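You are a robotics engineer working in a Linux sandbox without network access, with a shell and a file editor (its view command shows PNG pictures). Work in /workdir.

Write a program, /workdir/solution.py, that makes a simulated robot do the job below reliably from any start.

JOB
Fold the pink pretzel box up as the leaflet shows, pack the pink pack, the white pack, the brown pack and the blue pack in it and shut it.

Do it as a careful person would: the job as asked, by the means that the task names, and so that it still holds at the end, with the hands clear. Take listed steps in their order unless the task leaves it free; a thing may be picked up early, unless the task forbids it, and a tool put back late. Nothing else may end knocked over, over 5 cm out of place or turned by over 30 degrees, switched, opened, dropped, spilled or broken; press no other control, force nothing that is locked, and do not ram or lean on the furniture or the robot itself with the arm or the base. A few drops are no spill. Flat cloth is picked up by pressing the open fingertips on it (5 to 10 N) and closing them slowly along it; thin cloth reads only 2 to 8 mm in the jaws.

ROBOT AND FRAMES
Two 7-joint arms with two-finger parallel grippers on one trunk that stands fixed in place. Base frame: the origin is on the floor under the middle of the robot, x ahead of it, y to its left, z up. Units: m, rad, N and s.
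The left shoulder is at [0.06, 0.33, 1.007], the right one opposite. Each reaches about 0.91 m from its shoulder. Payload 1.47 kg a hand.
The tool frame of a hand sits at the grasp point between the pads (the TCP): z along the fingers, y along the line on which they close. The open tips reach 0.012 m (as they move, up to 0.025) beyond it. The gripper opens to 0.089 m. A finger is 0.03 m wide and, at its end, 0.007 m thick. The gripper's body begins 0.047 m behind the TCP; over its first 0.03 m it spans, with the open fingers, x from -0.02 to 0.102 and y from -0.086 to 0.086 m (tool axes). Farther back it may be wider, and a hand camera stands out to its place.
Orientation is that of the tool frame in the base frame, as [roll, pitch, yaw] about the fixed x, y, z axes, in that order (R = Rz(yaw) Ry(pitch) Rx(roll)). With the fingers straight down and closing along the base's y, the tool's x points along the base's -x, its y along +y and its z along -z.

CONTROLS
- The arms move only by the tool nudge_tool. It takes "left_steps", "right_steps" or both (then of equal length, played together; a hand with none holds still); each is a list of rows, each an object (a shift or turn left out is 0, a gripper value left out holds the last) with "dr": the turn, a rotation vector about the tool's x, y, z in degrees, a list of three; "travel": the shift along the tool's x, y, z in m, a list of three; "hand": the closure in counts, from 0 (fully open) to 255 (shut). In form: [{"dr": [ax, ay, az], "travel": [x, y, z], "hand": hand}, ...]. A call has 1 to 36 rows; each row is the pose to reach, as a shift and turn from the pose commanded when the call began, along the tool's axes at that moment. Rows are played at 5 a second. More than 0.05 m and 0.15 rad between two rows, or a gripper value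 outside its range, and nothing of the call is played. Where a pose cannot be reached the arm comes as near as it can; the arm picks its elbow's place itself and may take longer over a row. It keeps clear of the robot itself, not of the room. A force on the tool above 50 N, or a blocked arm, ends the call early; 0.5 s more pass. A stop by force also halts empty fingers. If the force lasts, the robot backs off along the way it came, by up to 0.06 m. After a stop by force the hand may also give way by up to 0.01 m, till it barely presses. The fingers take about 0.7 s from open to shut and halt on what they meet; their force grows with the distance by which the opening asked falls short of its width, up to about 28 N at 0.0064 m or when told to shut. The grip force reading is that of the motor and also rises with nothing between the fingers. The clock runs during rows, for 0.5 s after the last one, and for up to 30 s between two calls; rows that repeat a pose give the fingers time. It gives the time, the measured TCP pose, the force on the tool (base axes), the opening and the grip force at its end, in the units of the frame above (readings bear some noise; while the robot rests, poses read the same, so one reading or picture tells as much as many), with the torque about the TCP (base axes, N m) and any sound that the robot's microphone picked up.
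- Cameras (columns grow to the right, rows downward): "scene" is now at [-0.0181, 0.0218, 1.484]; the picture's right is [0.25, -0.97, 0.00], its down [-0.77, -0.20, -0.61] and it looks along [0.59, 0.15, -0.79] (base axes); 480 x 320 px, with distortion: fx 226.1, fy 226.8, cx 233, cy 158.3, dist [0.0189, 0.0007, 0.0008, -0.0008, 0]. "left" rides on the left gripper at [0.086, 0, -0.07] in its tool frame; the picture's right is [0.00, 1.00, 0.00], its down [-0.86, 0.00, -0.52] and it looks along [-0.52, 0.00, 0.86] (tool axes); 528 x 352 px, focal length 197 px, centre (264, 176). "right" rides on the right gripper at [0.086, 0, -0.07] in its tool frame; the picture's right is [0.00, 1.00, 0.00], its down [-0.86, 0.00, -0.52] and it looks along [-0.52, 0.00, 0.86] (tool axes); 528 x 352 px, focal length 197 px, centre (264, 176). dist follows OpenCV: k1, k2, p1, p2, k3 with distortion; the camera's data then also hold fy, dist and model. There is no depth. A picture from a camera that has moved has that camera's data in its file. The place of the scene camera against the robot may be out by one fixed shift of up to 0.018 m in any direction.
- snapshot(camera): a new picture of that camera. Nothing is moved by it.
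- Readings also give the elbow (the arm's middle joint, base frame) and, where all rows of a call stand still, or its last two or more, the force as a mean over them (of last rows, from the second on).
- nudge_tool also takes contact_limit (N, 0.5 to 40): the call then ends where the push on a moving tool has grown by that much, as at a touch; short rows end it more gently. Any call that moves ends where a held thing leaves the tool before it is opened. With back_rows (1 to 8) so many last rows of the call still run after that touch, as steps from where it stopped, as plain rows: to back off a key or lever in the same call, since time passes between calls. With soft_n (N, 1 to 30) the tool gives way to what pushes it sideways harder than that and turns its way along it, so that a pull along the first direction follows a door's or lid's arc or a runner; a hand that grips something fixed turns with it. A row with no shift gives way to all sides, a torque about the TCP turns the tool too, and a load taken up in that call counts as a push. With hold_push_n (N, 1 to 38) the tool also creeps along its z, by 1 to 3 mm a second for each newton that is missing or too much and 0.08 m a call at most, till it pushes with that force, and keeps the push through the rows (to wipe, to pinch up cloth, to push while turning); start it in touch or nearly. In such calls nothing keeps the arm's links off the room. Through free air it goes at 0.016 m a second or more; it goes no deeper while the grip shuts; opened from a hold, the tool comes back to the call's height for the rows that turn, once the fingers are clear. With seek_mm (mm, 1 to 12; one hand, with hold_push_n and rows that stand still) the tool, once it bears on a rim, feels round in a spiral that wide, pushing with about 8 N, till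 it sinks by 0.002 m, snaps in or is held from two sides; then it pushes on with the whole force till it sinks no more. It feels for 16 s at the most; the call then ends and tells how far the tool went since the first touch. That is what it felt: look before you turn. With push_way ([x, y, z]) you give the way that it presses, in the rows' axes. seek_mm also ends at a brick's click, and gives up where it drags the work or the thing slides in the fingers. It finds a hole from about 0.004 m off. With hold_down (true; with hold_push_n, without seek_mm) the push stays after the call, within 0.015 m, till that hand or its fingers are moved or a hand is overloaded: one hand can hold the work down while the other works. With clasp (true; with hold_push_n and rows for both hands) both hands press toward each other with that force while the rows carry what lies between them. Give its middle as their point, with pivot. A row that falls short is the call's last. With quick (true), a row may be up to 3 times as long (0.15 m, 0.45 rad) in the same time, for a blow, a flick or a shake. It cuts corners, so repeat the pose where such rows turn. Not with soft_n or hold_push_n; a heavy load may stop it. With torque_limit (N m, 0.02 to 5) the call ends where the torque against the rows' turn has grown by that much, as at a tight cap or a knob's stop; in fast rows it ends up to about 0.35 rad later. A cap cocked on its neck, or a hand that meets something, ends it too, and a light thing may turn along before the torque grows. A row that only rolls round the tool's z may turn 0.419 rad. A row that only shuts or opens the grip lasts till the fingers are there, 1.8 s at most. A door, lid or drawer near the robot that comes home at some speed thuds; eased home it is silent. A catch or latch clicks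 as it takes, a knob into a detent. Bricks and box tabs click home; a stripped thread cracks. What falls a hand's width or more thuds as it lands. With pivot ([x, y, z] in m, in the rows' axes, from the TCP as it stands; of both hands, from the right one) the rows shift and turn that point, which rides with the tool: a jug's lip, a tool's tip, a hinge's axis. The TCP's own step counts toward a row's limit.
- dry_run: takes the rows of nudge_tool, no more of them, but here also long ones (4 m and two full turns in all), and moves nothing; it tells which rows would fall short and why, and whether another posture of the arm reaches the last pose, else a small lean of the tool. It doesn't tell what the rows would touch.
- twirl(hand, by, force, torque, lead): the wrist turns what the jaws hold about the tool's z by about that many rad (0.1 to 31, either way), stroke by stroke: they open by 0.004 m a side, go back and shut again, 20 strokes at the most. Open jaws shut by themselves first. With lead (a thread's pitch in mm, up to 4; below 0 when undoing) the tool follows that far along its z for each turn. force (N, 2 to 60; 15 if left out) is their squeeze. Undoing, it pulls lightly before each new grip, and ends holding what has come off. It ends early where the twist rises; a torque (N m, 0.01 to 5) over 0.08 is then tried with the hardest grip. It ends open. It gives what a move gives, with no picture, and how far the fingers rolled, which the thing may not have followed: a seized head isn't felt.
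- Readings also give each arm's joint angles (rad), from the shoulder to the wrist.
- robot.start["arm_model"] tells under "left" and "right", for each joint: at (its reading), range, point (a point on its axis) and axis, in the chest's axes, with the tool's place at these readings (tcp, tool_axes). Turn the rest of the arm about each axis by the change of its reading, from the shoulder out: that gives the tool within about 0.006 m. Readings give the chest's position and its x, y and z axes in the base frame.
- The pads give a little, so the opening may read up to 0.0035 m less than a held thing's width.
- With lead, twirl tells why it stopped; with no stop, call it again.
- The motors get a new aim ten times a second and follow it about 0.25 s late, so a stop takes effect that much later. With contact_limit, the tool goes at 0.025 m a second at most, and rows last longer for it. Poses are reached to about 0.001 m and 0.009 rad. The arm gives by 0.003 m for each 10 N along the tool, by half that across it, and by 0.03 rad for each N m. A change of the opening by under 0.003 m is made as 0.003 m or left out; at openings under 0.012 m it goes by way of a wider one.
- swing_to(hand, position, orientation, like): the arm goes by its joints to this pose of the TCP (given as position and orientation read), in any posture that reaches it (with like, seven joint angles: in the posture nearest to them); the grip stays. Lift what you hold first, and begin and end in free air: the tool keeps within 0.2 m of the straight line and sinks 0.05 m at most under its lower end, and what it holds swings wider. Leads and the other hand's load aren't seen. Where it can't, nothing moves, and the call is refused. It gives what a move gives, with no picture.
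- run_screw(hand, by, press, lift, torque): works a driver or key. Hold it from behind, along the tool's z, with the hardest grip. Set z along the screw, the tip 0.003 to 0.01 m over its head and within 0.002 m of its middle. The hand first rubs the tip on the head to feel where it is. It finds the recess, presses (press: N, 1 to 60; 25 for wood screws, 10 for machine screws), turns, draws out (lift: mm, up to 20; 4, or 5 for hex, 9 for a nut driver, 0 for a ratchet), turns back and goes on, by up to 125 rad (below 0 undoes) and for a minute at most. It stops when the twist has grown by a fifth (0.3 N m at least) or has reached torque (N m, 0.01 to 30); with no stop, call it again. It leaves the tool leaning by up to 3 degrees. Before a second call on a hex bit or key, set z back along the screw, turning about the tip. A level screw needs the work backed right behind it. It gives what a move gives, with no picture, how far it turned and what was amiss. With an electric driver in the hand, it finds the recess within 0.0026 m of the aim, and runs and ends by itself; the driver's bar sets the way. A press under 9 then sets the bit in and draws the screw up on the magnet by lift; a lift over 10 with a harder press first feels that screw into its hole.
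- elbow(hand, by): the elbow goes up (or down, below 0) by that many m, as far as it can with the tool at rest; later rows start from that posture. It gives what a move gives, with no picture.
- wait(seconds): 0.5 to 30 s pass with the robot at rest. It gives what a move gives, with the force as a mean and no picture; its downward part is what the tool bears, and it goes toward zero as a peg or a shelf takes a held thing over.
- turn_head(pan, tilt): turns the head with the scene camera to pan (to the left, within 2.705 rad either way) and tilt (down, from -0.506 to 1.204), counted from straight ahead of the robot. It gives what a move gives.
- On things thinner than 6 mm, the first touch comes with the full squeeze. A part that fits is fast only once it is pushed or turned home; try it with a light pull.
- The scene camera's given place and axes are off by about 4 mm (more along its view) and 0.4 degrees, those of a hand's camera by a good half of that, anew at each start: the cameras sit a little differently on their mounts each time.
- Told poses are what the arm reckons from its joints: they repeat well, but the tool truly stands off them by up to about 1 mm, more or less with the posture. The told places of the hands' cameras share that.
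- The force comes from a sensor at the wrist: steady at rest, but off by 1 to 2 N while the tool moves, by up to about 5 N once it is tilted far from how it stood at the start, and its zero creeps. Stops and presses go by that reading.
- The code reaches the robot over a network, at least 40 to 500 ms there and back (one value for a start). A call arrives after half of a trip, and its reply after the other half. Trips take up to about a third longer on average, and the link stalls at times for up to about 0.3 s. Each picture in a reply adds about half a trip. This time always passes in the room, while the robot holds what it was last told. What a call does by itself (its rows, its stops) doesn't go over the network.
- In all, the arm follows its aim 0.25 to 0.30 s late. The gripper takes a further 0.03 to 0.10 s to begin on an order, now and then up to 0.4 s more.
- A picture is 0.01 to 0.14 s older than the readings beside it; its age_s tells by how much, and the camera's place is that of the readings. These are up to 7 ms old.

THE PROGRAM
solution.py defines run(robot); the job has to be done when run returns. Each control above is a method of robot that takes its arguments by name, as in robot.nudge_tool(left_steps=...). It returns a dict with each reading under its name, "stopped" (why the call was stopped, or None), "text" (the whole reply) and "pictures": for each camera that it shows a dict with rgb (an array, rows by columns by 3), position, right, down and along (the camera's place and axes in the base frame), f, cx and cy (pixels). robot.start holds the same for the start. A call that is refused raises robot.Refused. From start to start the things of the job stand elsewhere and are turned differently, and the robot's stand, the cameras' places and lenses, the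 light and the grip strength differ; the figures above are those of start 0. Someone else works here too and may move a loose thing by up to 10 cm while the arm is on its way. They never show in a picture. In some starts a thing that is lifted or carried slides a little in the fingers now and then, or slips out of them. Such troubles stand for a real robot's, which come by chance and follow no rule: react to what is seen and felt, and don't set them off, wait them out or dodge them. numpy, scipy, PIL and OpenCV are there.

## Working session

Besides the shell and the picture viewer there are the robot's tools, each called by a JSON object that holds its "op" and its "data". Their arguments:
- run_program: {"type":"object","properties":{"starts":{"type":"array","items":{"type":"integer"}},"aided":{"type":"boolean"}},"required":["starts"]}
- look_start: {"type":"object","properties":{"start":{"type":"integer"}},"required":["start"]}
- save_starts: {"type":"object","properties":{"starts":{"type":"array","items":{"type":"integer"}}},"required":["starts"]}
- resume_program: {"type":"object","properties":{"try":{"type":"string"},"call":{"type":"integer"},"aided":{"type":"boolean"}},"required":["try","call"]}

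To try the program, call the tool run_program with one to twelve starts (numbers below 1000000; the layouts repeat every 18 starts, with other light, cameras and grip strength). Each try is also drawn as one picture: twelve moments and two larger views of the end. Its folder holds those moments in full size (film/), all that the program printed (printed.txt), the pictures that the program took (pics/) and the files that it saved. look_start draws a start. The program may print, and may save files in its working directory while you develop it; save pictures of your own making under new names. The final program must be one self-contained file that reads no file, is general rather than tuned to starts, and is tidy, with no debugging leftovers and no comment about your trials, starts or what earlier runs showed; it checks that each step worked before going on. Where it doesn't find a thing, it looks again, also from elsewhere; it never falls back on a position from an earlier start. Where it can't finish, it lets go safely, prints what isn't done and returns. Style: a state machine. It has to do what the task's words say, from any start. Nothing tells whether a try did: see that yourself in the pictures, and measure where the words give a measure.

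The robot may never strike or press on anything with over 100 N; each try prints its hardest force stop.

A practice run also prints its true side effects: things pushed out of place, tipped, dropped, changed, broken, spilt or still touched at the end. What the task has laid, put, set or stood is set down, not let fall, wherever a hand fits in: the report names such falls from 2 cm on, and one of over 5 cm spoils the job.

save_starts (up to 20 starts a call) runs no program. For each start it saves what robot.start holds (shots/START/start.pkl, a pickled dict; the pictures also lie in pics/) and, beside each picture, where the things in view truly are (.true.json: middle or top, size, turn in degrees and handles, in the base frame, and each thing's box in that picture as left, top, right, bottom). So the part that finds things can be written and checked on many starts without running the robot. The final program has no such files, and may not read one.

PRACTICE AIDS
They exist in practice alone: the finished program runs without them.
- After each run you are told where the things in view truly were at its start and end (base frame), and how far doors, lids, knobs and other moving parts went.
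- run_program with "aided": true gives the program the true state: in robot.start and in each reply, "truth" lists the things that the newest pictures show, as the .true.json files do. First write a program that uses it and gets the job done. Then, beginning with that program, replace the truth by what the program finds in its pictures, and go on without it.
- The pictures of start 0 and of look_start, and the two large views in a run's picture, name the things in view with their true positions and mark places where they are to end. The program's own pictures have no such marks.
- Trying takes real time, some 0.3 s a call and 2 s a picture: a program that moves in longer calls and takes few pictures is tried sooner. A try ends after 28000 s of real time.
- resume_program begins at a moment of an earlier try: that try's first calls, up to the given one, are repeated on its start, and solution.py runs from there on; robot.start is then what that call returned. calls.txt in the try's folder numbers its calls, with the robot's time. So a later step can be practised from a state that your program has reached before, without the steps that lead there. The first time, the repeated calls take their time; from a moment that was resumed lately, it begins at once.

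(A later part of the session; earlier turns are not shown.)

```bash
cd /workdir && cat dev/eyes.py
```

```text
# ---------------------------------------------------------------- the box

def mirrored(half):
    return half + [(-u, v) for u, v in reversed(half)]


def blank_panels():
    """name: (parent, a point of the hinge, the way the panel runs from it, outline), on the flat blank.

    u runs from the near side to the far side and v from the front wall to the lid.
    """
    panels = {
        'floor': (None, (0, 0), (0, 1), mirrored([(SIDE, -WALL), (SIDE, WALL)])),
        'front wall': ('floor', (0, -WALL), (0, -1), mirrored([(83, -WALL), (83, -141.1)])),
        'wall top': ('front wall', (0, -141.1), (0, -1), mirrored([(81, -141.1), (81, -145.8)])),
        'inner wall': ('wall top', (0, -145.8), (0, -1), mirrored([(81, -145.8), (78.5, -196.8), (63, -196.8),
                                                                  (60, -199.3), (31, -199.3), (28, -196.8)])),
        'back wall': ('floor', (0, WALL), (0, 1), mirrored([(83, WALL), (83, LID)])),
        'lid': ('back wall', (0, LID), (0, 1), mirrored([(WING, LID), (WING, FLAP)])),
        'flap': ('lid', (0, FLAP), (0, 1), mirrored([(74.5, FLAP), (64.5, 353.5)]))}
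    for side, s in SIDES.items():
        panels[side + ' side'] = ('floor', (s * SIDE, 0), (s, 0),
                                  [(s * SIDE, -EAR), (s * 137.1, -EAR), (s * 137.1, EAR), (s * SIDE, EAR)])
        for end, e in ENDS.items():
            ear = [(85, EAR), (135.6, EAR), (135.6, 124), (126, 143.5), (85, 143.5)]
            panels[f'{side} {end} ear'] = (side + ' side', (0, e * EAR), (0, e), [(s * u, e * v) for u, v in ear])
        wing = [(WING, 146.5), (91, 150), (103, 160), (114, 175), (126, 197.5), (126, 285), (WING, 303)]
        panels[side + ' wing'] = ('lid', (s * WING, 0), (s, 0), [(s * u, v) for u, v in wing])
    return panels


PANELS = blank_panels()


class Box(Frame):
    """The box as it is believed to be: the middle of its floor, and the angle of every fold."""

    def __init__(self, x, y, yaw, angles=None):
        super().__init__(x, y, yaw)
        self.angles = {**dict.fromkeys(PANELS, 0.0), **(angles or {})}

    def at(self, place):
        return Box(place.x, place.y, place.yaw, self.angles)

    def folded(self, angles):
        return Box(self.x, self.y, self.yaw, {**self.angles, **angles})

    def faces(self, eye=np.zeros(3)):
        """name: (corners of the panel's face that is seen from `eye`, {fold that carries it: (axis, pivot)})."""
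        placed, faces = {None: (self.axes, self.origin + Z * CARD / 2, {})}, {}
        for name, (parent, hinge, way, outline) in PANELS.items():
            R, t, folds = placed[parent]
            pivot, axis = np.array([*hinge, 0.0]), np.array([way[1], -way[0], 0.0])
            folds = {**folds, name: (R @ axis, t + R @ pivot)}
            R = R @ turn(axis, self.angles[name])
            t = folds[name][1] - R @ pivot
            face = math.copysign(CARD / 2, (eye - t) @ R[:, 2])
            placed[name], faces[name] = (R, t, folds), (np.array([(u, v, face) for u, v in outline]) @ R.T + t, folds)
        return faces


# ---------------------------------------------------------------- pictures

def ramp(values, low, high):
    return np.clip((values - low) / (high - low), 0, 1)


def sample(image, pixels, outside=0.0):
    pixels = np.asarray(pixels, np.float32)
    return cv2.remap(image, pixels[..., 0], pixels[..., 1], cv2.INTER_LINEAR, borderValue=(outside,) * 3)


def table_grid(xs, ys, z):
    return np.stack(np.broadcast_arrays(np.asarray(xs, float)[:, None], np.asarray(ys, float), TABLE + z), -1)


def filled(shape, polygons):
    mask = np.zeros(shape, np.float32)
    for polygon in polygons:
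        cv2.fillPoly(mask, [np.round(np.clip(polygon, -4000, 4000) * 16).astype(np.int32)], 1.0, shift=4)
    return mask


class Sight:
    """A picture of a hand camera. `mount` is that camera's error: a shift in mm and a turn in degrees."""

    def __init__(self, picture, mount):
        rgb, self.f = np.asarray(picture['rgb'], np.float32), picture['f']
        self.centre = np.array([picture['cx'], picture['cy']]) - 0.5
        if 'dist' in picture:
            lens = lambda fy: np.array([[self.f, 0, self.centre[0]], [0, fy, self.centre[1]], [0, 0, 1]])
            rgb = cv2.undistort(rgb, lens(picture['fy']), np.array(picture['dist']), None, lens(self.f))
        self.told_eye = np.array(picture['position']) * 1000
        self.told_axes = np.array([picture[axis] for axis in ('right', 'down', 'along')]).T
        self.mount, self.shape = mount, rgb.shape[:2]
        self.rose = rgb @ np.float32([1, -2, 1])
        self.logs = np.log(cv2.GaussianBlur(rgb, (0, 0), 0.6) + 8)
        light, red, blue = self.logs[..., 1], *(self.logs[..., i] - self.logs[..., 1] for i in (0, 2))
        woody = (red > 0.03) & (blue < -0.2) & (light > 4)
        wood = [np.median(part[woody]) for part in (light, red, blue)] if woody.sum() > 3000 else (5.0, 0.19, -0.34)
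        self.tint = np.dstack([light - wood[0], red - wood[1], blue - wood[2]]).astype(np.float32)
        _, red, blue = cv2.split(self.tint)
        self.pink = ramp(red + blue, 0.30, 0.40) * ramp(red, -0.04, 0.02) * ramp(light, 3.7, 4.0)
        self.wood = ramp(blue, 0.21, 0.13) * ramp(red, -0.18, -0.12) * ramp(light, 3.6, 3.9)
        self.card_odds = 1.3 * self.pink - 0.7 * self.wood - 0.3

    @property
    def eye(self):
        return self.told_eye + self.told_axes @ self.mount[:3]

    @property
    def axes(self):
        return self.told_axes @ turn(self.mount[3:], 1)

    def project(self, points):
        local = (points - self.eye) @ self.axes
        return self.f * local[..., :2] / np.maximum(local[..., 2:], 5.0) + self.centre

    def plan(self, image, grid, outside=0.0):
        return sample(image, self.project(grid), outside)

    def silhouette(self, box):
        return filled(self.shape, [self.project(corners) for corners, _ in box.faces(self.eye).values()])


# ---------------------------------------------------------------- finding the box

BLOOM = 0.45                     # pixels by which the card looks larger than it is


def search_box(box, sights):
    """The place on the whole table at which the box covers the most pink and the least wood."""
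    cell, half = 6.0, 64
    xs, ys = np.arange(100, 1000, cell), np.arange(-600, 900, cell)
    best = (-np.inf, box)
    plans = [sight.plan(sight.card_odds, table_grid(xs, ys, 0)) for sight in sights]
    for yaw in np.arange(-90, 90, 4.0):
        guess, score = box.at(Frame(box.x, box.y, yaw)), 0
        for sight, plan in zip(sights, plans):
            rays = [corners - sight.eye for corners, _ in guess.faces().values()]
            shadows = [sight.eye + ray * (TABLE - sight.eye[2]) / np.minimum(ray[:, 2:], -20) for ray in rays]
            kernel = filled((2 * half + 1,) * 2, [(s - guess.origin)[:, 1::-1] / cell + half for s in shadows])
            score = score + cv2.filter2D(plan, -1, kernel, borderType=cv2.BORDER_CONSTANT)
        i, j = np.unravel_index(np.argmax(score), score.shape)
        best = max(best, (score[i, j], box.at(Frame(xs[i], ys[j], yaw))), key=lambda pair: pair[0])
    return best[1]


def outline_marks(box, sight, reach):
    """Points of the box's silhouette, and how far out, in pixels, the picture shows its edge at each.

    Gives the points, their outward normals, those offsets, the folds that carry each point and the
    number of points at which the picture plainly disagrees. Panels seen edge-on show no pink and are left out.
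    """
    points, ways, carriers, edge_on = [], [], [], []
    for corners, folds in box.faces(sight.eye).values():
        normal, view = np.cross(*(corners[1:3] - corners[0])), sight.eye - corners.mean(0)
        if abs(normal @ view) < 0.2 * np.linalg.norm(normal) * np.linalg.norm(view):
            edge_on.append(sight.project(corners))
        for start, end in zip(corners, np.roll(corners, -1, 0)):
            count = int(np.linalg.norm(end - start) / 7)
            points += [start + (end - start) * (k + 1) / (count + 1) for k in range(count)]
            ways += [(end - start) / np.linalg.norm(end - start)] * count
            carriers += [folds] * count
    points = np.array(points)
    pixels = sight.project(points)
    normals = (sight.project(points + ways) - pixels)[:, ::-1] * (1, -1)
    normals /= np.linalg.norm(normals, axis=1, keepdims=True) + 1e-9
    across = lambda image, steps: sample(image, pixels[:, None] + normals[:, None] * np.array(steps)[:, None])
    covered = across(sight.silhouette(box), (-4, -2, 2, 4)) @ (1, 1, -1, -1)
    normals *= np.sign(covered)[:, None]
    usable = (np.abs(covered) > 1.7) & np.all((pixels > 6) & (pixels < np.array(sight.shape[::-1]) - 7), axis=1)
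    usable &= across(filled(sight.shape, edge_on), (-4, -2, 0, 2)).sum(1) < 0.1
    steps = np.arange(-reach - 3, reach + 3.1, 0.5)
    drop = cv2.filter2D(across(sight.rose, steps), -1, np.float32([[1, 2, 2, 1.5, 0, -1.5, -2, -2, -1]]) / 6.5)
    pink, wood = across(sight.pink, steps), across(sight.wood, steps)
    peak = 6 + np.argmax((drop * np.roll(pink, 5, 1) * (1 - np.roll(pink, -5, 1)))[:, 6:-6], axis=1)
    rows = np.arange(len(points))
    near = peak[:, None] + np.arange(-3, 4)
    weights = np.maximum(drop[rows[:, None], near] - 0.6 * drop[rows, peak, None], 1e-6)
    offsets = (steps[near] * weights).sum(1) / weights.sum(1) - BLOOM
    found = usable & (drop[rows, peak] > 15) & (pink[rows, peak - 5] > 0.5) & (pink[rows, peak + 5] < 0.5)
    wrong = usable & ~found & ((wood[:, :4].mean(1) > 0.5) | (pink[:, -4:].mean(1) > 0.5))
    return points[found], normals[found], offsets[found], [carriers[i] for i in rows[found]], wrong.sum()


def fit_box(box, sights, loose=(), doubt=20.0, mounts=()):
    """Fit the box's place, known to about `doubt`, and its `loose` folds to the edges in the pictures.

    The cameras' `mounts`, if given, are fitted as well. Gives None if the pictures don't agree.
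    """
    spread = np.array([doubt, doubt, doubt / 3] + [8] * len(loose) + [2.5, 2.5, 3, 0.3, 0.3, 0.3] * len(mounts))
    state = prior = np.concatenate([[box.x, box.y, box.yaw], [box.angles[name] for name in loose], *mounts])
    for reach in (14, 9, 5, 3, 3):
        slopes, offsets, wrong = [], [], 0
        for sight in sights:
            points, normals, offset, carriers, disagree = outline_marks(box, sight, reach)
            if len(points) < 3:
                continue
            spin = lambda axis, pivot, p=points: np.cross(axis, p - pivot) * math.pi / 180
            motions = [X + 0 * points, Y + 0 * points, spin(Z, box.origin)]
            for name in loose:
                carried = np.array([name in folds for folds in carriers])
                motions.append(spin(*carriers[carried.argmax()][name]) * carried[:, None] if carried.any() else 0 * points)
            for mount in mounts:
                own = sight.axes.T * (mount is sight.mount)
                motions += [0 * points - axis for axis in own] + [-spin(axis, sight.eye) for axis in own]
            slopes.append(((sight.project(points + motions) - sight.project(points)) * normals).sum(-1).T)
            offsets.append(offset)
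            wrong += disagree
        if not slopes:
            return None
        slopes, offsets = np.vstack(slopes), np.concatenate(offsets)
        change = np.zeros(len(state))
        for scale in (reach, reach / 2, reach / 4, 0.8):
            weighted = slopes.T / (1 + ((offsets - slopes @ change) / scale) ** 2)
            change = np.linalg.solve(weighted @ slopes + np.diag(spread ** -2.0),
                                     weighted @ offsets + (prior - state) / spread ** 2)
        state = state + change
        box = Box(*state[:3], {**box.angles, **dict(zip(loose, state[3:]))})
        for mount, values in zip(mounts, state[3 + len(loose):].reshape(-1, 6)):
            mount[:] = values
    agree = np.sum(np.abs(offsets - slopes @ change) < 1.5)
    box.agreement = agree, len(offsets) + wrong
    return box if agree >= 20 and agree >= 0.7 * (len(offsets) + wrong) else None


def read_fold(box, sights, name):
    """The box with that fold at the angle whose silhouette suits the pictures best."""
    def score(angle):
        fit = sum(np.vdot(sight.silhouette(box.folded({name: angle})), sight.card_odds) for sight in sights)
        return fit - abs(angle - box.angles[name])
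    return box.folded({name: max(np.arange(0.0, 101, 4), key=score)})


# ---------------------------------------------------------------- finding the table

CELL = 5.0
MAP_X, MAP_Y = np.arange(200, 950, CELL), np.arange(-850, 850, CELL)


def on_map(polygons):
    return filled((len(MAP_X), len(MAP_Y)), [(p[:, 1::-1] - (MAP_Y[0], MAP_X[0])) / CELL for p in polygons]) > 0


def share_under(marked, yaw, half_length, half_width):
    """For every place on the map, the share of marked cells under a rectangle that lies there."""
    outline = rectangle(Frame(0, 0, yaw), (-half_length, half_length), (-half_width, half_width))
    kernel = filled((49, 49), [outline[:, 1::-1] / CELL + 24])
    return cv2.filter2D(marked.astype(np.float32), -1, kernel / kernel.sum())


def rectangle(frame, us, vs):
    return frame.world([(us[0], vs[0], 0), (us[1], vs[0], 0), (us[1], vs[1], 0), (us[0], vs[1], 0)])


def footprint(pack, margin):
    return rectangle(pack, *[(-size / 2 - margin, size / 2 + margin) for size in PACK[:2]])


class Table:
    """The wooden top: its front edge (x), its left end (y) and a map of where it is bare."""

    def __init__(self, sights):
        wood = lambda xs, ys: np.max([sight.plan(sight.wood, table_grid(xs, ys, 0)) for sight in sights], axis=0)
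        xs = np.arange(180.0, 620)
        self.edge = self.steepest(xs, wood(xs, np.arange(-400, 400, 4)).mean(1), 'front edge')
        ys = np.arange(900.0, 200, -1)
        self.left_end = self.steepest(ys, wood(self.edge + np.arange(10, 320, 4), ys).mean(0), 'left end')
        self.bare = wood(MAP_X, MAP_Y) > 0.4

    @staticmethod
    def steepest(places, profile, what):
        rise = np.convolve(profile, np.r_[np.ones(6), 0, -np.ones(6)] / 6, 'valid')
        require(rise.max() > 0.15, f"the table's {what} was not found")
        return float(places[6 + rise.argmax()])


# ---------------------------------------------------------------- finding the packs

COLOURS = {'pink': (-0.03, 0.07, 0.32), 'white': (0.15, -0.11, 0.25),        # against the wood: log brightness,
           'brown': (-0.30, -0.05, 0.27), 'blue': (0.04, -0.25, 0.37)}       # log red/green and log blue/green
PACK_SCORE, STOWED_SCORE = 0.85, 0.42


def pack_kernels(yaw, cell):
    """Weights over a pack that lies at this heading: its body against its surroundings, its edges against its band."""
    reach = np.arange(-int(58 / cell), int(58 / cell) + 1) * cell
    along, across, _ = np.abs(np.moveaxis((table_grid(reach, reach, 0) - Z * TABLE) @ turn(Z, yaw), -1, 0))
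    out = np.maximum(along - PACK[0] / 2, across - PACK[1] / 2)
    bell = lambda distance, width: np.exp(-0.5 * (distance / max(width, cell / 2)) ** 2)
    on_band = ramp(across, 25, 22)
    body, around, rim = ramp(out, 2, -4), bell(out - 7, 3), bell(out, 1.0)
    band_edges, band = bell(along - 5, 1.0) * on_band, ramp(along, 2.8, 1.8) * on_band
    body, around, rim, band_edges, band = ((k / k.sum()).astype(np.float32) for k in (body, around, rim, band_edges, band))
    return body, body - around, 0.7 * rim + band_edges - 1.2 * band - 0.5 * around


def pack_maps(sight, box, xs, ys, z):
    """Plan views of packs that lie at height z: what is neither table nor card, edges, roughness and colour."""
    gradient = np.sqrt(sum(cv2.Sobel(sight.logs, -1, *order) ** 2 for order in ((1, 0), (0, 1))).mean(2)) / 8
    rough = ramp(cv2.blur(np.minimum(gradient, 0.05), (3, 3)), 0.010, 0.026)
    thing = (1 - sight.wood) * (1 - sight.silhouette(box) * sight.pink * (1 - rough))
    middle, top = table_grid(xs, ys, z + PACK[2] / 2), table_grid(xs, ys, z + PACK[2])
    return (sight.plan(thing, middle), sight.plan(np.tanh(gradient / 0.05), top), sight.plan(rough, middle),
            sight.plan(sight.tint, middle))


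def spot_packs(sight, box, xs, ys, yaws, z=0.0):
    """Everything on that grid that looks like a pack, best first: (score, place, {colour: how unlike it}).

    In the box, at a height z, a pack does not stand out from its surroundings and is known by its edges alone.
    """
    cell = xs[1] - xs[0]
    thing, edges, rough, tint = pack_maps(sight, box, xs, ys, z)
    kernels = [pack_kernels(yaw, cell) for yaw in yaws]
    match = lambda plan, kernel: cv2.filter2D(plan, -1, kernel, borderType=cv2.BORDER_REPLICATE)
    scores = np.array([match(edges, lines) + (0 if z else match(thing, shape)) for _, shape, lines in kernels])
    best, spots, half = scores.max(0), [], len(kernels[0][0]) // 2
    while best.max() > (STOWED_SCORE if z else PACK_SCORE):
        i, j = np.unravel_index(best.argmax(), best.shape)
        k = scores[:, i, j].argmax()
        mean = lambda plan: np.tensordot(kernels[k][0], cv2.getRectSubPix(plan, (2 * half + 1,) * 2, (int(j), int(i))), 2)
        if mean(rough) > 0.55:
            unlike = {name: float(np.linalg.norm((mean(tint) - colour) * (0.3, 1, 1))) for name, colour in COLOURS.items()}
            spots.append((float(best[i, j]), Frame(xs[i], ys[j], yaws[k]), unlike))
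        best[np.hypot(xs[:, None] - xs[i], ys - ys[j]) < 48] = 0
    return spots


def find_packs(sights, box, table):
    """colour: place, for the packs that these pictures show on the table."""
    xs, ys = np.arange(table.edge - 30, table.edge + 520, 2.5), np.arange(-800, table.left_end, 2.5)
    spots = [spot for sight in sights for spot in spot_packs(sight, box, xs, ys, np.arange(0.0, 180, 10))]
    ranked = sorted(((score - 4 * unlike[name], name, place) for score, place, unlike in spots for name in COLOURS
                     if unlike[name] < 0.13), key=lambda entry: -entry[0])
    packs = {}
    for _, name, place in ranked:
        if name not in packs and all(place.distance(other) > 45 for other in packs.values()):
            packs[name] = place
    return packs


def find_stowed(sight, box):
    """The places of the packs that lie on the box's floor."""
    steps = np.arange(-130.0, 131)
    spots = spot_packs(sight, box, box.x + steps, box.y + steps, box.yaw + np.arange(0.0, 180, 5), CARD)
    return [place for _, place, _ in spots if np.abs(box.local(footprint(place, 0))).max() < WALL + 5]


def refine_pack(sight, box, name, place):
    """The exact place of the pack of that colour, which was last seen at `place`; None if it is not in view."""
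    def spots(around, reach, cell, yaws):
        steps = np.arange(-reach - 60, reach + 61, cell)
        found = spot_packs(sight, box, around.x + steps, around.y + steps, around.yaw + yaws)
        return [(spot, unlike) for _, spot, unlike in found if spot.distance(around) < reach + 3]
    for rough, unlike in sorted(spots(place, 120, 2.0, np.arange(-90.0, 90, 10)), key=lambda spot: place.distance(spot[0])):
        if rough.distance(place) < 20 or unlike[name] <= min(0.1, *unlike.values()):
            return next((spot for spot, _ in spots(rough, 5, 1.0, np.arange(-8.0, 9, 2))), None)
    return None
```

```bash
cd /workdir && cat dev/skills.py
```

```text
# ---------------------------------------------------------------- holding and moving the box

def settle_on(arm, newtons):
    """Press down, and go on pressing while the other hand works."""
    for push in (newtons / 2, newtons):
        arm.press(push, -Z)
        arm.move(arm.shifted(arm.force * (0.7, 0.7, 0) * newtons / push))
    arm.press(newtons, -Z, rows=4, hold_down=True)


class Hold:
    """A way of pinning the box: which hand presses where, how it stands, how hard it presses and what that folds."""

    def __init__(self, hand, point, axes, width, newtons, folds=()):
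        self.hand, self.point, self.axes, self.width, self.newtons = hand, np.array(point), axes, width, newtons
        self.folds = dict(folds)

    def over(self, box, height):
        return box.pose(self.point + Z * height, self.axes, self.width)

    def apply(self, arm, box):
        arm.move(self.over(box, max(70 - self.point[2], 22)))
        arm.tare()
        arm.lower(self.over(box, 6))
        settle_on(arm, self.newtons)
        require(-15 < arm.height - self.point[2] < 6, f'the {self.hand} hand did not come down on the card')


FLOOR_FRONT = Hold('right', (0, -45, 3), grip_axes(0, 270, 35), 0, 28)
FLOOR_BACK = Hold('left', (0, 45, 3), grip_axes(0, 90, 30), 0, 28)
BACK_EARS = Hold('left', (0, 88, 53), grip_axes(90), OPEN, 16, {'far side': 91, 'near side': 91})
FLOOR_MIDDLE = Hold('right', (40, -10, 1), grip_axes(0, 290, 8), 0, 30)
LID_FLAT = Hold('right', (0, 185, 3), grip_axes(0, 270, 25), 0, 25)
WALL_TOP = Hold('right', (0, -94.5, 54), grip_axes(270, 270, 12), OPEN, 12)


def drag(rig, box, goal):
    """Slide the open blank under the tips of both hands, which go a little further since they slip."""
    def at(arm, place, z):
        if arm is rig.left:
            return place.world((0, back, z)), grip_axes(0), 0.0
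        return place.world((0, front, z)), grip_axes(10, 190, lean), 0.0
    front, back = (-170, 200) if box.angles['front wall'] < 10 else (0, 250)
    for lean in (0, 15, 30):
        if all(rig.right.reaches(at(rig.right, place, z)) for place in (box, goal) for z in (0, 110)):
            break
    arms = (rig.left, rig.right)
    for arm in arms:
        arm.travel(at(arm, box, 22))
        arm.tare()
        arm.lower(at(arm, box, 6))
    for arm in arms:
        arm.press(8, -Z, hold_down=True)
    way = max(8, *(np.linalg.norm(at(arm, goal, 0)[0] - at(arm, box, 0)[0]) for arm in arms))
    places = [box.toward(goal, share) for share in np.linspace(0, 1.15 + 5 / way, min(36, 4 + int(way / 10)))]
    rig.move_both(*[[at(arm, place, arm.aim[2] - TABLE) for place in places] for arm in arms], hold_push_n=8)
    for arm in arms:
        arm.withdraw()


def at_front_wall(box, z, width):
    return box.pose((0, -EAR, z), grip_axes(0), width)


def grip_front_wall(arm, box):
    arm.travel(at_front_wall(box, 70, 34))
    arm.tare()
    arm.lower(at_front_wall(box, 25, 34))
    arm.move(at_front_wall(box, 25, 0), at_front_wall(box, 25, 0), close=12)
    require(2.5 < arm.opening < 9, 'the front wall is not in the fingers')


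def slide_by_front_wall(arm, box, goal):
    arm.move(*[at_front_wall(box.toward(goal, share), 26, 0) for share in np.linspace(0, 1, 5)],
             at_front_wall(goal, 24.5, 0), step=10, spin=2.5)


def release_front_wall(arm):
    arm.move(arm.shifted(width=30), close=10)
    arm.move(arm.raised(110))


# ---------------------------------------------------------------- folding
# A `hinge` is a frame on a crease with x along the flat panel; r is the distance out from that crease.

NOD = 15.0                       # keeps the left wrist clear of its shoulder at the lid's near corner


def outer_pad(hinge, camera, r, z, lean, width=OPEN, nod=0.0):
    """The pose that has the end of the outer finger's pad at r, z. `nod` tips the wrist towards the camera's side."""
    axes = grip_axes(camera, 0, lean) @ turn(Y, -nod)
    return hinge.pose(np.array([r, 0, z]) - turn(Y, lean) @ X * width / 2, axes, width)


def against_panel(length, degrees):
    """Where the end of an upright finger stands (r, z) when it holds a panel at that angle."""
    cos, sin = polar(1, degrees)
    if degrees <= 90:
        overlap = np.interp(degrees, (0, 30, 50, 70, 90), (0, 0, 2, 7, 14))
        return np.array([length * cos + CARD / 2 * sin, length * sin - overlap])
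    return np.array([(length - 14) * cos + CARD / 2 * sin, (length - 14) * sin + CARD / 2 * (1 - cos)])


def fold_panel(arm, hinge, camera, length, last, overhang=False, narrow=OPEN):
    """Carry a flat panel's edge up on a finger pad, and push the panel over to `last`, since card springs back."""
    lean = 6 if overhang else 4
    at = lambda r, z: outer_pad(hinge, camera, r, z, lean, np.interp(r, (-20, 15), (narrow, OPEN)))
    arm.travel(at(length + 7, 18))
    arm.tare()
    if overhang:
        arm.lower(at(length + 7, -4), at(length + 3, -4))
    else:
        arm.move(at(length + 5, 6), at(length + 4, 2), step=6)
        arm.press(3.5, -Z)
    arm.press(6, hinge.axes @ -X, rows=10)
    off_edge = lambda point: (point - at(length, 0)[0]) @ hinge.axes
    if not overhang and off_edge(arm.tip)[0] > -8:
        arm.press(14, -Z)
    offset = np.array([max(off_edge(arm.aim)[0], -10), off_edge(arm.tip)[2]])
    arm.move(*[at(*against_panel(length, a) + offset * np.interp(a, (45, 100), (1, 0)))
               for a in np.r_[0:40:4.5, 44:last:8, last]])
    arm.move(*[at(*against_panel(length, a)) for a in np.arange(last, 85, -15)], at(14, length - 5), at(16, length + 25))
    arm.resync()


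def fold_ear(arm, box, side, end):
    """Sweep an ear round its crease into the box."""
    def at(degrees, lift=0.0):
        along, inward = polar(42, degrees)
        u = 92 - inward + np.interp(degrees, (40, 85), (PAD, -PAD))
        z = np.interp(degrees, (20, 90, 150), (12, 30, 22))
        return box.pose((SIDES[side] * u, ENDS[end] * (EAR + along + 13), z + lift), grip_axes(0))
    arm.travel(at(-45, 60), height=90)
    arm.move(at(-45), step=15)
    arm.move(*[at(a) for a in np.linspace(-25, 168, 22)], step=12)
    arm.move(at(135), at(120, 65), step=15)


def straighten_side(arm, box, side):
    """Push a side that has sagged outward upright again."""
    at = lambda u, z: box.pose((SIDES[side] * (u + PAD), -50, z), grip_axes(0))
    arm.travel(at(124, 85), height=90)
    arm.move(at(124, 36), step=20)
    arm.move(at(86, 36), at(104, 40), step=10)
    arm.move(at(108, 90))


def scoop(arm, hinge, camera, length, last, nod=0.0):
    """Get a finger pad under a row of panels where it overhangs the table, and swing the row up."""
    pad = lambda r, z, lean=20.0: outer_pad(hinge, camera, r, z, lean, nod=nod * lean / 20)
    arm.travel(pad(length + 10, 22))
    arm.tare()
    arm.lower(pad(length + 8, -10))
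    arm.strained = True
    arm.move(pad(length - 3.5, -10), step=6)
    arm.move(*[pad(*polar(length - np.interp(a, (0, 40, 90), (4, 12, 17)), a), np.interp(a, (40, 90), (20, 0)))
               for a in np.r_[0:last:10, last]], step=12)


def front_hinge(box, u=0.0):
    return box.child(u, -WALL, -90)


def raise_front_wall(arm, box):
    hinge = front_hinge(box, -64)
    scoop(arm, hinge, 90, 112, 102)
    arm.move(outer_pad(hinge, 90, 10, 95, 0), outer_pad(hinge, 90, 45, 88, 0), outer_pad(hinge, 90, 100, 80, 0),
             outer_pad(hinge, 90, 110, 130, 0), step=15)
    arm.resync()


def straddle(hinge, wall, inner, along, lean, width=None):
    """The inner finger's tip on the inner wall and the outer one's on the front wall, which stand at these angles."""
    tip = polar(54, wall) + polar(4.7, wall + min(inner - wall - 12, 90)) + polar(along, inner)
    tip += polar(CARD / 2, inner - 90) + (0, CARD / 2)
    normal, across = polar(1, wall - 90), polar(1, -lean)
    if width is None:
        width = (CARD / 2 - (tip - (0, CARD / 2)) @ normal) / (across @ normal)
    return outer_pad(hinge, 90, *(tip + across * width), lean, width)


def roll_inner_wall(arm, box):
    """Roll the inner wall over the front ears, and keep it pinched against the front wall."""
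    hinge = front_hinge(box, 54)
    at = lambda r, z, lean, width: outer_pad(hinge, 90, r, z, lean, width)
    if box.angles['inner wall'] < 30:
        arm.travel(at(122, 45, 45, 0))
        arm.move(at(75, 45, 45, 0), step=12)
        start = [straddle(hinge, 40, 85, 32, 45, 0), straddle(hinge, 65, 115, 32, 45, 30)]
    else:                        # it is creased already and leans in by itself
        arm.travel(at(80, 55, 45, 68))
        start = [at(44, 26, 45, 68), at(24, 39, 45, 60)]
    arm.move(*start, *[straddle(hinge, *state) for state in (
        (83, 140, 32, 45, 46), (89, 165, 33, 43), (90, 190, 35, 36), (90, 215, 36, 25), (90, 240, 36, 12),
        (90, 250, 36, 8), (90, 260, 36, 3), (90, 270, 36, 0))], step=8, close=6)
    pinch = hinge.pose((-2.4, 0, 18), grip_axes(90))
    arm.move(pinch, pinch)
    require(2.5 < arm.opening < 9, 'the inner wall did not come down against the front wall')


def press_tabs(arm, pincher, box):
    """Press on the top of the pinched wall, ever harder, until both tabs have clicked home."""
    over = lambda v, z: box.pose((-68, v, z), grip_axes(65, 185, 16))
    with suppress(Setback):
        arm.rig.call('elbow', hand=pincher.hand, by=0.1)
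    arm.move(over(25, 100))
    arm.move(over(-EAR, 74), step=20)
    arm.tare()
    arm.lower(over(-EAR, 62))
    arm.press(10, -Z)
    arm.press(20, -Z, hold_down=True)
    pincher.move(pincher.shifted(width=16), close=16)
    for newtons in (20, 29, 38):
        if arm.rig.clicks < 2:
            arm.press(newtons, -Z)
    arm.withdraw(80)
    arm.move(over(25, 100))


def tuck_ear(arm, box, side):
    """Push a back ear flat against its side, so that it springs back no further than square."""
    def at(degrees, z=24.0):
        along, across = polar(45, degrees)
        return box.pose((SIDES[side] * (85 - across / 2), 86.5 + along + PAD, z), grip_axes(90), across + 9)
    arm.travel(at(60, 85), height=85)
    arm.move(at(60), step=15)
    arm.move(*[at(a) for a in range(70, 181, 10)], step=10, close=8)
    arm.move(*[at(a) for a in (160, 130, 100, 80)], at(80, 85), step=15, close=15)


def raise_back_wall(arm, box):
    """Scoop the lid up, pull the back wall upright by it, and lay the lid back for its wings to be folded."""
    hinge = box.child(-60, LID, 90)
    grip = lambda point, width=0.0: hinge.pose((point[0], 0, point[1]), grip_axes(-90), width)
    along_lid = lambda wall, lid, length: polar(54, wall) - (54, 0) + polar(length, lid)
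    scoop(arm, hinge, -90, 212, 90, NOD)
    arm.move(outer_pad(hinge, -90, CARD / 2, 190, 0, 8), close=20)
    arm.move(grip((0, 190)), grip((0, 190)))
    arm.tare()
    arm.move(*[grip(along_lid(a, np.interp(a, (45, 90), (90, 104)), 178)) for a in range(20, 91, 10)], step=10)
    pull = hinge.axes @ turn(Y, -104) @ X
    arm.press(6, pull, rows=12)
    upright = arm.force @ pull < -3
    arm.move(*[grip(along_lid(wall, lid, 167) + (0, 17)) for wall, lid in
               ((75, 100), (55, 90), (35, 75), (20, 60), (10, 45), (5, 30), (2, 20))], step=14)
    arm.move(arm.shifted(width=50), close=12)
    arm.resync()
    arm.move(arm.raised(185), step=15)
    require(upright, 'the back wall did not come up')


def swing_lid_over(arm, box):
    """Lift the lid by its overhanging corner, stand the back wall up, and ease the wings and the flap in."""
    at = lambda u, v, z, lean=35.0: box.pose((u, v, z), grip_axes(0, 90, lean) @ turn(Y, NOD * u / 72))

    def behind_lid(u, wall, lid, along, lean):
        return at(u, *(WALL, 0) + polar(54, wall) + polar(along, wall + lid) + polar(6, wall + lid - 90), lean)
    arm.travel(at(-72, FLAP + 26, 22))
    arm.tare()
    arm.lower(at(-72, FLAP + 22, -17))
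    arm.move(at(-72, FLAP + 2, -17), step=8)
    arm.move(*[behind_lid(*state) for state in
               ((-72, 0, 10, 160, 35), (-68, 5, 25, 152, 35), (-60, 15, 45, 148, 40), (-30, 25, 65, 140, 40))], step=12)
    arm.move(at(0, 135, 60), at(0, 128, 22), at(0, 108, 24), at(0, 94.5, 32), at(0, 94, 50), step=10)
    for state in ((42, 12, 35), (52, 18, 32), (62, 28, 28), (69, 45, 22), (74, 60, 16), (78, 70, 12), (83, 75, 8)):
        arm.move(behind_lid(0, 90, *state), step=6)
        require(np.linalg.norm(arm.force) < 12, 'the lid caught on something')


def press_lid_home(arm, box):
    at = lambda v, z: box.pose((0, v, z), grip_axes(0))
    arm.move(at(-20, 70), at(-55, 68), step=8)
    arm.tare()
    arm.press(8, -Z, rows=12)
    shut = arm.height < 58
    arm.withdraw()
    require(shut, 'the lid did not go down')


# ---------------------------------------------------------------- handling the packs
# A pack's frame has x along its length; the fingers close across it.

GRIP_HEIGHT, SQUEEZED = 10.0, PACK[1] - 3


class Grip:
    """How a pack is held: the wrist's lean, and how far behind the pack's middle the fingers are."""

    def __init__(self, lean=0.0, behind=0.0):
        self.lean, self.behind = lean, behind

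    def pose(self, place, lift, width):
        z = GRIP_HEIGHT + lift + 5 * math.sin(math.radians(self.lean))
        return place.pose((-self.behind, 0, z), grip_axes(0, 180, self.lean), width)

    def suits(self, arm, place):
        return all(arm.reaches(self.pose(place, lift, SQUEEZED)) for lift in (0, 100))


def take_pack(arm, place, grip):
    arm.move(grip.pose(place, 20, 64), close=40)
    arm.tare()
    arm.move(grip.pose(place, 0, 64), step=6, contact_limit=4)
    require(arm.height < PACK[2] - 3, 'a finger came down on the pack')
    arm.move(arm.shifted(width=SQUEEZED), arm.shifted(width=SQUEEZED), close=8)
    require(abs(arm.opening - PACK[1]) < 2.2, 'the pack is not in the fingers')
    arm.carrying = True


def carry_pack(arm, place, grip, lift):
    arm.move(arm.raised(GRIP_HEIGHT + lift), step=20)
    arm.glide(grip.pose(place, lift, SQUEEZED))


def set_pack_down(arm, place, grip, floor=0.0):
    arm.tare()
    arm.move(grip.pose(place, floor + 2, SQUEEZED), step=8, contact_limit=5)
    require(arm.height < GRIP_HEIGHT + floor + 14, 'the pack came down on something')
    arm.carrying = False
    arm.move(arm.shifted(width=58), arm.shifted(width=58), arm.shifted(Z * 30, 58), step=12)


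def push_pack(arm, place, by):
    """Push a pack that lies in the box sideways, to its left or (below 0) its right."""
    side = math.copysign(1, by)
    at = lambda y, z, width=0.0: place.pose((0, y, z), grip_axes(0), width)
    arm.move(at(-side * 10, 60, 30), at(-side * 46, 45), at(-side * 46, 30), step=15)
    arm.lower(at(-side * 46, 9))
    arm.move(at(by - side * 39.5, 9), at(by - side * 46, 9), step=6)
```

```bash
cd /workdir && cat dev/job.py
```

```text
# ---------------------------------------------------------------- the job

STEPS = {'fold_sides': 'the sides are not up', 'fold_ears': 'the ears are not in',
         'raise_front': 'the front wall is not up', 'lock_front': 'the inner wall is not in its slots',
         'raise_back': 'the back wall is not up', 'fold_wings': 'the wings and the flap are not in',
         'fill': 'not every pack is in the box', 'shut': 'the lid is not shut'}
TRAY = {'far side': 90, 'near side': 90, 'front wall': 90, 'wall top': 87, 'inner wall': 93,
        'far front ear': 90, 'near front ear': 90}
# colour: where it is set down in the box (u, v, heading), how far it is pushed aside, where it is gripped
STOWAGE = {'pink': ((22, -33, 90), -23, 0), 'white': ((-34, -21, 0), -23, 0),
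           'brown': ((-22, 39, 90), 23, 0), 'blue': ((24, 47, 0), 0, 22)}
MOST_SETBACKS = 7                # at any one stage of the job


class Job:
    """The state machine. Each state gives the next one; after a setback it goes on with a new survey."""

    def __init__(self, robot):
        self.rig = Rig(robot)
        self.left, self.right = self.rig.left, self.rig.right
        self.todo, self.to_stow = list(STEPS), list(STOWAGE)
        self.box, self.table, self.packs = Box(500, 150, 0), None, {}
        self.hold, self.came_from, self.calibrated = None, None, False

    def run(self):
        state, setbacks = self.survey, Counter()
        while state:
            try:
                state = state()
            except Setback as reason:
                print(f'{state.__name__}: {reason}')
                self.let_go()
                stage = len(self.todo), len(self.to_stow)
                setbacks[stage] += 1
                state = self.survey if setbacks[stage] < MOST_SETBACKS else None
        print('Not done: ' + ', '.join(STEPS[step] for step in self.todo) + '.' if self.todo else 'Done.')

    def next_step(self):
        return getattr(self, self.todo[0])

    def step_done(self):
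        self.todo.pop(0)
        return self.next_step() if self.todo else None

    def let_go(self):
        """Put down what is held and lift both hands clear, whatever has happened."""
        self.hold = None
        for arm in (self.right, self.left):
            for action in (self.put_down, self.open_up, lambda arm: arm.withdraw(150)):
                try:
                    action(arm)
                except Setback as reason:
                    print(f'letting go: {reason}')

    def put_down(self, arm):
        """Take a pack that is still in the fingers back to where it came from."""
        if arm.carrying and arm.opening > SQUEEZED + 0.8:
            carry_pack(arm, *self.came_from, 72)
            set_pack_down(arm, *self.came_from)

    def open_up(self, arm):
        """Open wide, so that no sprung panel stays wedged between the fingers."""
        arm.carrying = False
        if arm.opening > 1.5 and arm.height < 230:
            arm.move(arm.shifted(width=OPEN), close=12)

    # ------------------------------------------------------------ where things are and where they belong

    @property
    def locked(self):
        return 'lock_front' not in self.todo

    @property
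    def loose(self):
        return [name for name, angle in self.box.angles.items() if angle and not (self.locked and name in TRAY)]

    def station(self, locked):
        """Where the box is worked on: there the panels that are to be lifted next overhang the table's edge."""
        inward, y, yaw = (135, 20, 18) if locked else (88, 130, -16)
        y -= np.interp(self.table.edge, (270, 380), (50, 0))         # the left hand cannot work close to its shoulder
        return Frame(self.table.edge + inward, np.clip(y, self.table.left_end - 650, self.table.left_end - 375), yaw)

    def check_box(self, sight, held=False):
        """Follow the box in a new picture."""
        box = fit_box(self.box, [sight], self.loose, 2.0 if held else 20.0)
        require(box or held, 'the box is not where it was')
        self.box = box or self.box
        return sight

    def stand_by(self, arm):
        """Wait beside the box, looking at it."""
        place = self.box.pose((10, 290 if arm is self.left else -190, 165), grip_axes(0), arm.width)
        if not arm.is_at(place):
            arm.travel(place)
        return arm.look()

    def unpin(self):
        if self.hold:
            arm, self.hold = getattr(self, self.hold.hand), None
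            arm.withdraw()
            self.stand_by(arm)

    def pin(self, hold):
        """Have one hand pin the box in this way; gives the other hand."""
        arm, other = (self.left, self.right) if hold.hand == 'left' else (self.right, self.left)
        if self.hold is not hold:
            self.unpin()
            self.check_box(self.stand_by(other))
            arm.travel(hold.over(self.box, 110 - hold.point[2]))
            self.check_box(other.look())
            require(self.box.near(self.station(self.locked), 14, 4), 'the box has moved')
            hold.apply(arm, self.box)
            self.hold, self.box = hold, self.box.folded(hold.folds)
            self.check_box(other.look())
        return other

    # ------------------------------------------------------------ getting ready

    def survey(self):
        """Find the table, the box and the packs."""
        sights = []
        for x, spread in ((500, 0), (640, -60), (430, 120)):
            for arm, y in ((self.left, 290 + spread), (self.right, -230 - spread)):
                arm.travel(BASE.pose((x, y, 285), grip_axes(0, 180, 25)), height=240)
            sights += [self.left.look(), self.right.look()]
            box = self.find_box(sights[-2:])
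            if box is None:
                continue
            self.box = box
            if not self.calibrated:
                self.calibrate(sights[-2:])
            self.table = Table(sights)
            self.packs = find_packs(sights, self.box, self.table)
            if set(self.to_stow) <= set(self.packs):
                return self.clear
        raise Setback('the box or a pack was not found')

    def find_box(self, sights):
        box = search_box(self.box, sights)
        fitted = fit_box(box, sights, self.loose)
        if fitted is None:
            for name in ('back wall', 'lid', 'front wall', 'inner wall', 'far side', 'near side', 'far wing', 'near wing', 'flap'):
                if not (self.locked and name in TRAY):
                    box = read_fold(box, sights, name)
            fitted = fit_box(search_box(box, sights), sights, [name for name in PANELS if box.angles[name]])
        return fitted

    def calibrate(self, sights):
        """Find how the hand cameras sit on their mounts, from views of the blank from several sides."""
        for arm, v, heading in ((self.left, 200, 90), (self.left, -10, -90), (self.right, -140, -90)):
            x, y, _ = self.box.world((0, v, 0))
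            if arm is self.right:
                self.left.travel(BASE.pose((430, 450, 240), grip_axes(0)))
                y = min(y, 60)
            arm.travel(BASE.pose((min(x - 30, 540), y, 200), grip_axes(heading)))
            sights = sights + [arm.look()]
        box = fit_box(self.box, sights, mounts=(self.left.mount, self.right.mount))
        if box is None:
            self.left.mount[:] = self.right.mount[:] = 0
            raise Setback('the views of the blank do not agree')
        self.box, self.calibrated = box, True

    def work_area(self):
        """A map of all that the box and the fingers will still sweep over."""
        stops = [self.box] + [self.station(locked) for locked in (False, True)[self.locked:]]
        areas = []
        for start, end in zip(stops, stops[1:]):
            front = -135 if end.yaw == stops[-1].yaw else -228
            areas += [rectangle(start.toward(end, share), (-160, 160), (front, 380)) for share in np.linspace(0, 1, 8)]
        return on_map(areas)

    def parking_place(self, name, pack, grip):
        """The nearest roomy place for that pack from which an upright hand can take it."""
        xs, ys, _ = np.moveaxis(table_grid(MAP_X, MAP_Y, 0), -1, 0)
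        others = [footprint(place, 12) for other, place in self.packs.items() if other != name]
        taken = ~self.table.bare | on_map(others + [corners for corners, _ in self.box.faces().values()])
        shoulder, busy = self.right.kinematics.shoulder, self.work_area()
        handy = (np.hypot(xs - shoulder[0], ys - shoulder[1]) < 660) & (xs < self.table.edge + 250)
        options = []
        for yaw in (pack.yaw,) if grip.lean else (0, 90, -90):
            in_the_way = share_under(busy, yaw, 43, 48) > 0.001
            fits = handy & (share_under(taken, yaw, 44, 48) < 0.001) & ~(in_the_way & (grip.lean == 0))
            cost = (np.hypot(xs - pack.x, ys - pack.y) + abs(wrapped(yaw - pack.yaw)) / 3 + 150 * in_the_way
                    + 900 * share_under(taken & (xs > self.table.edge + 10), yaw, 70, 85)
                    + 3 * np.maximum(self.table.edge + 75 - xs, 0))
            options += [(cost[i, j], Frame(xs[i, j], ys[i, j], yaw)) for i, j in np.argwhere(fits)]
        tried = []
        for _, place in sorted(options, key=lambda option: option[0]):
            if not any(place.near(other, 25, 1) for other in tried):
                if grip.suits(self.right, place) and Grip().suits(self.right, place):
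                    return place
                tried.append(place)
        raise Setback(f'there is no room for the {name} pack')

    def plan_grip(self, pack, behind=0.0):
        """The end of the pack to turn the camera to, and the grip, that keep the hand back from the table's rear."""
        outward = heading(pack.origin - self.right.kinematics.shoulder)
        body = np.array([(x, y, -70) for x, y in ((102, -35), (102, 35), (0, -86), (0, 86))])
        options = []
        for lean in (0, 10, 20, 28, 36):
            for end in (0, 180):
                grip, turned = Grip(lean, behind), Frame(pack.x, pack.y, wrapped(pack.yaw + end))
                askew = abs(wrapped(turned.yaw - outward))
                tip, R, _ = grip.pose(turned, 0, SQUEEZED)
                rear = ((tip + body @ R.T) @ (1, 0, -0.45)).max() + 0.45 * TABLE - self.table.edge
                if askew < (100 if lean else 160) and grip.suits(self.right, turned):
                    options.append((max(rear, 360) + 0.4 * lean + 0.02 * askew, turned, grip))
        require(options, 'a pack is out of reach')
        return min(options, key=lambda option: option[0])[1:]

    def make_way(self, arm):
        """Take a hand out of the other one's way."""
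        place = BASE.pose((self.table.edge + 60, 470 if arm is self.left else -330, 220), grip_axes(0), arm.width)
        if not arm.is_at(place):
            arm.travel(place)

    def pick_up(self, name, place, grip):
        """Close in on a pack, looking again on the way, and grip it. Gives False if it turns out to lie elsewhere."""
        if np.linalg.norm((self.left.tip - place.origin)[:2]) < 330 or self.left.tip[1] < place.y + 200:
            self.make_way(self.left)
        self.right.travel(grip.pose(place, 100, 64))
        for _ in range(4):
            seen = refine_pack(self.right.look(), self.box, name, place)
            require(seen, f'the {name} pack is not where it was')
            self.table.bare |= on_map([footprint(self.packs[name], 8)])
            self.packs[name] = seen
            if not seen.near(place, 25, 25):
                return False
            if self.right.height < 60 and seen.near(place, 3, 5):
                take_pack(self.right, seen, grip)
                self.came_from = seen, grip
                return True
            place = seen
            self.right.move(grip.pose(place, 40, 64))
        raise Setback(f'the views of the {name} pack do not agree')

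    def clear(self):
        """Move a pack that is in the way, or awkward to reach, to a bare place."""
        busy = self.work_area()
        for name in sorted(self.to_stow, key=lambda name: self.packs[name].x):
            place, grip = self.plan_grip(self.packs[name])
            if grip.lean or np.any(busy & on_map([footprint(place, 0)])):
                goal = self.parking_place(name, place, grip)
                if self.pick_up(name, place, grip):
                    carry_pack(self.right, goal, grip, 38)
                    set_pack_down(self.right, goal, grip)
                    self.packs[name] = goal
                return self.clear
        return self.align

    def align(self):
        """Bring the box to its station."""
        goal = self.station(self.locked)
        self.unpin()
        self.check_box(self.stand_by(self.left))
        for _ in range(6):
            if self.box.near(goal, 5, 2):
                return self.next_step()
            if self.locked:
                grip_front_wall(self.right, self.box)
                slide_by_front_wall(self.right, self.box, goal)
                release_front_wall(self.right)
            else:
                drag(self.rig, self.box, goal)
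            self.box = self.box.at(goal)
            sight = self.stand_by(self.left)
            self.box = search_box(self.box, [sight])
            self.check_box(sight)
        raise Setback('the box would not come to its station')

    # ------------------------------------------------------------ the leaflet's steps

    def fold(self, name, hinge, camera, length, last, enough, **how):
        """Fold one panel with the left hand until it is seen to stay up."""
        for _ in range(5):
            if self.box.angles[name] >= enough:
                return
            fold_panel(self.left, hinge(), camera, length, last, **how)
            self.left.move(hinge().pose((8, 0, 150), grip_axes(camera), OPEN))
            sight = self.left.look()
            self.box = read_fold(self.box.folded({name: last / 2}), [sight], name)
            self.check_box(sight, held=True)
        require(self.box.angles[name] >= enough, f'the {name} would not stay up')

    def fold_sides(self):
        self.pin(FLOOR_FRONT)
        for side, s in SIDES.items():
            self.fold(side + ' side', lambda: self.box.child(s * SIDE, 40, 90 - 90 * s), 90 * s, 54, 149, 48,
                      overhang=side == 'near')
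        return self.step_done()

    def fold_ears(self):
        for end, hold in (('back', FLOOR_FRONT), ('front', FLOOR_BACK)):
            for _ in range(3):
                out = [side for side in SIDES if self.box.angles[f'{side} {end} ear'] < 55]
                if not out:
                    break
                arm = self.pin(hold)
                arm.move(arm.shifted(width=0), close=45)
                for side in out:
                    fold_ear(arm, self.box, side, end)
                    self.box = self.box.folded({f'{side} {end} ear': 83, side + ' side': 58})
                sight = self.stand_by(arm)
                for side in out:
                    self.box = read_fold(self.box, [sight], f'{side} {end} ear')
                self.check_box(sight, held=True)
            require(all(self.box.angles[f'{side} {end} ear'] >= 55 for side in SIDES), f'a {end} ear would not stay in')
        return self.step_done()

    def square_sides(self):
        """Stand the sides upright and keep them so by pressing on the back ears."""
        if self.hold is not BACK_EARS:
            arm = self.pin(FLOOR_BACK)
            arm.move(arm.shifted(width=0), close=45)
            for side in SIDES:
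                straighten_side(arm, self.box, side)
                self.box = self.box.folded({side + ' side': 74})
            self.stand_by(arm)
            self.pin(BACK_EARS)

    def raise_front(self):
        self.pin(FLOOR_BACK)
        for _ in range(3):
            raise_front_wall(self.right, self.box)
            sight = self.stand_by(self.right)
            self.box = read_fold(self.box.folded({'front wall': 45, 'wall top': 8}), [sight], 'front wall')
            self.check_box(sight, held=True)
            if self.box.angles['front wall'] > 25:
                return self.step_done()
        raise Setback('the front wall would not stay up')

    def lock_front(self):
        self.square_sides()
        self.rig.clicks = 0
        before, self.box = self.box, self.box.folded({'front wall': 49, 'wall top': 39, 'inner wall': 64})
        roll_inner_wall(self.right, before)
        self.hold = None
        self.left.withdraw(85)
        press_tabs(self.left, self.right, self.box)
        release_front_wall(self.right)
        self.box = self.box.folded(TRAY)
        self.stand_by(self.right)
        require(self.rig.clicks >= 2, 'the tabs did not click home')
        self.step_done()
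        return self.align

    def raise_back(self):
        self.check_box(self.stand_by(self.left))
        grip_front_wall(self.right, self.box)
        for side in SIDES:
            tuck_ear(self.left, self.box, side)
            self.box = self.box.folded({side + ' back ear': 90})
        self.stand_by(self.left)
        release_front_wall(self.right)
        self.pin(FLOOR_MIDDLE)
        raise_back_wall(self.left, self.box)
        self.box = self.box.folded({'back wall': 3, 'lid': 8, 'flap': 34})
        return self.step_done()

    def fold_wings(self):
        self.pin(LID_FLAT)
        self.box = self.box.folded({'back wall': 0, 'lid': 0})
        for side, s in SIDES.items():
            self.fold(side + ' wing', lambda: self.box.child(s * WING, 248, 90 - 90 * s), 90 * s, 46, 175, 80,
                      overhang=side == 'near')
        self.fold('flap', lambda: self.box.child(15, FLAP, 90), -90, 45, 175, 80, narrow=40)
        self.stand_by(self.left)
        self.unpin()
        return self.step_done()

    def look_inside(self):
        """Look straight down into the box; gives the places of the packs on its floor."""
        self.right.travel(self.box.pose((0, -55, 115), grip_axes(90, 270, 20), OPEN))
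        return find_stowed(self.check_box(self.right.look()), self.box)

    def fill(self):
        arm = self.right
        self.look_inside()
        while self.to_stow:
            name = self.to_stow[0]
            spot, push, behind = STOWAGE[name]
            place, grip = self.plan_grip(self.packs[name], behind)
            if grip.lean or not self.pick_up(name, place, grip):
                return self.clear
            goal = self.box.child(*spot)
            carry_pack(arm, goal, grip, 66)
            seen = fit_box(self.box, [self.stand_by(self.left)], self.loose)
            require(seen and seen.near(self.box, 5, 2.5), 'the box has moved')
            set_pack_down(arm, goal, grip, CARD)
            if push:
                push_pack(arm, goal, push)
            require(any(place.distance(goal.child(0, push, 0)) < 10 for place in self.look_inside()),
                    f'the {name} pack is not in its place')
            self.to_stow.pop(0)
        return self.step_done()

    def shut(self):
        self.pin(WALL_TOP)
        swing_lid_over(self.left, self.box)
        self.hold = None
        self.right.move(*[self.right.shifted(self.box.axes @ by) for by in ((0, -4, 9), (0, -20, 40), (0, -110, 80))], step=10)
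        self.right.resync()
        self.box = self.box.folded({'back wall': 88, 'lid': 89, 'flap': 90})
        press_lid_home(self.left, self.box)
        self.stand_by(self.left)
        sight = self.stand_by(self.right)
        self.box = read_fold(self.box, [sight], 'lid')
        require(self.box.angles['lid'] > 82, 'the lid sprang open')
        return self.step_done()


def run(robot):
    Job(robot).run()
```

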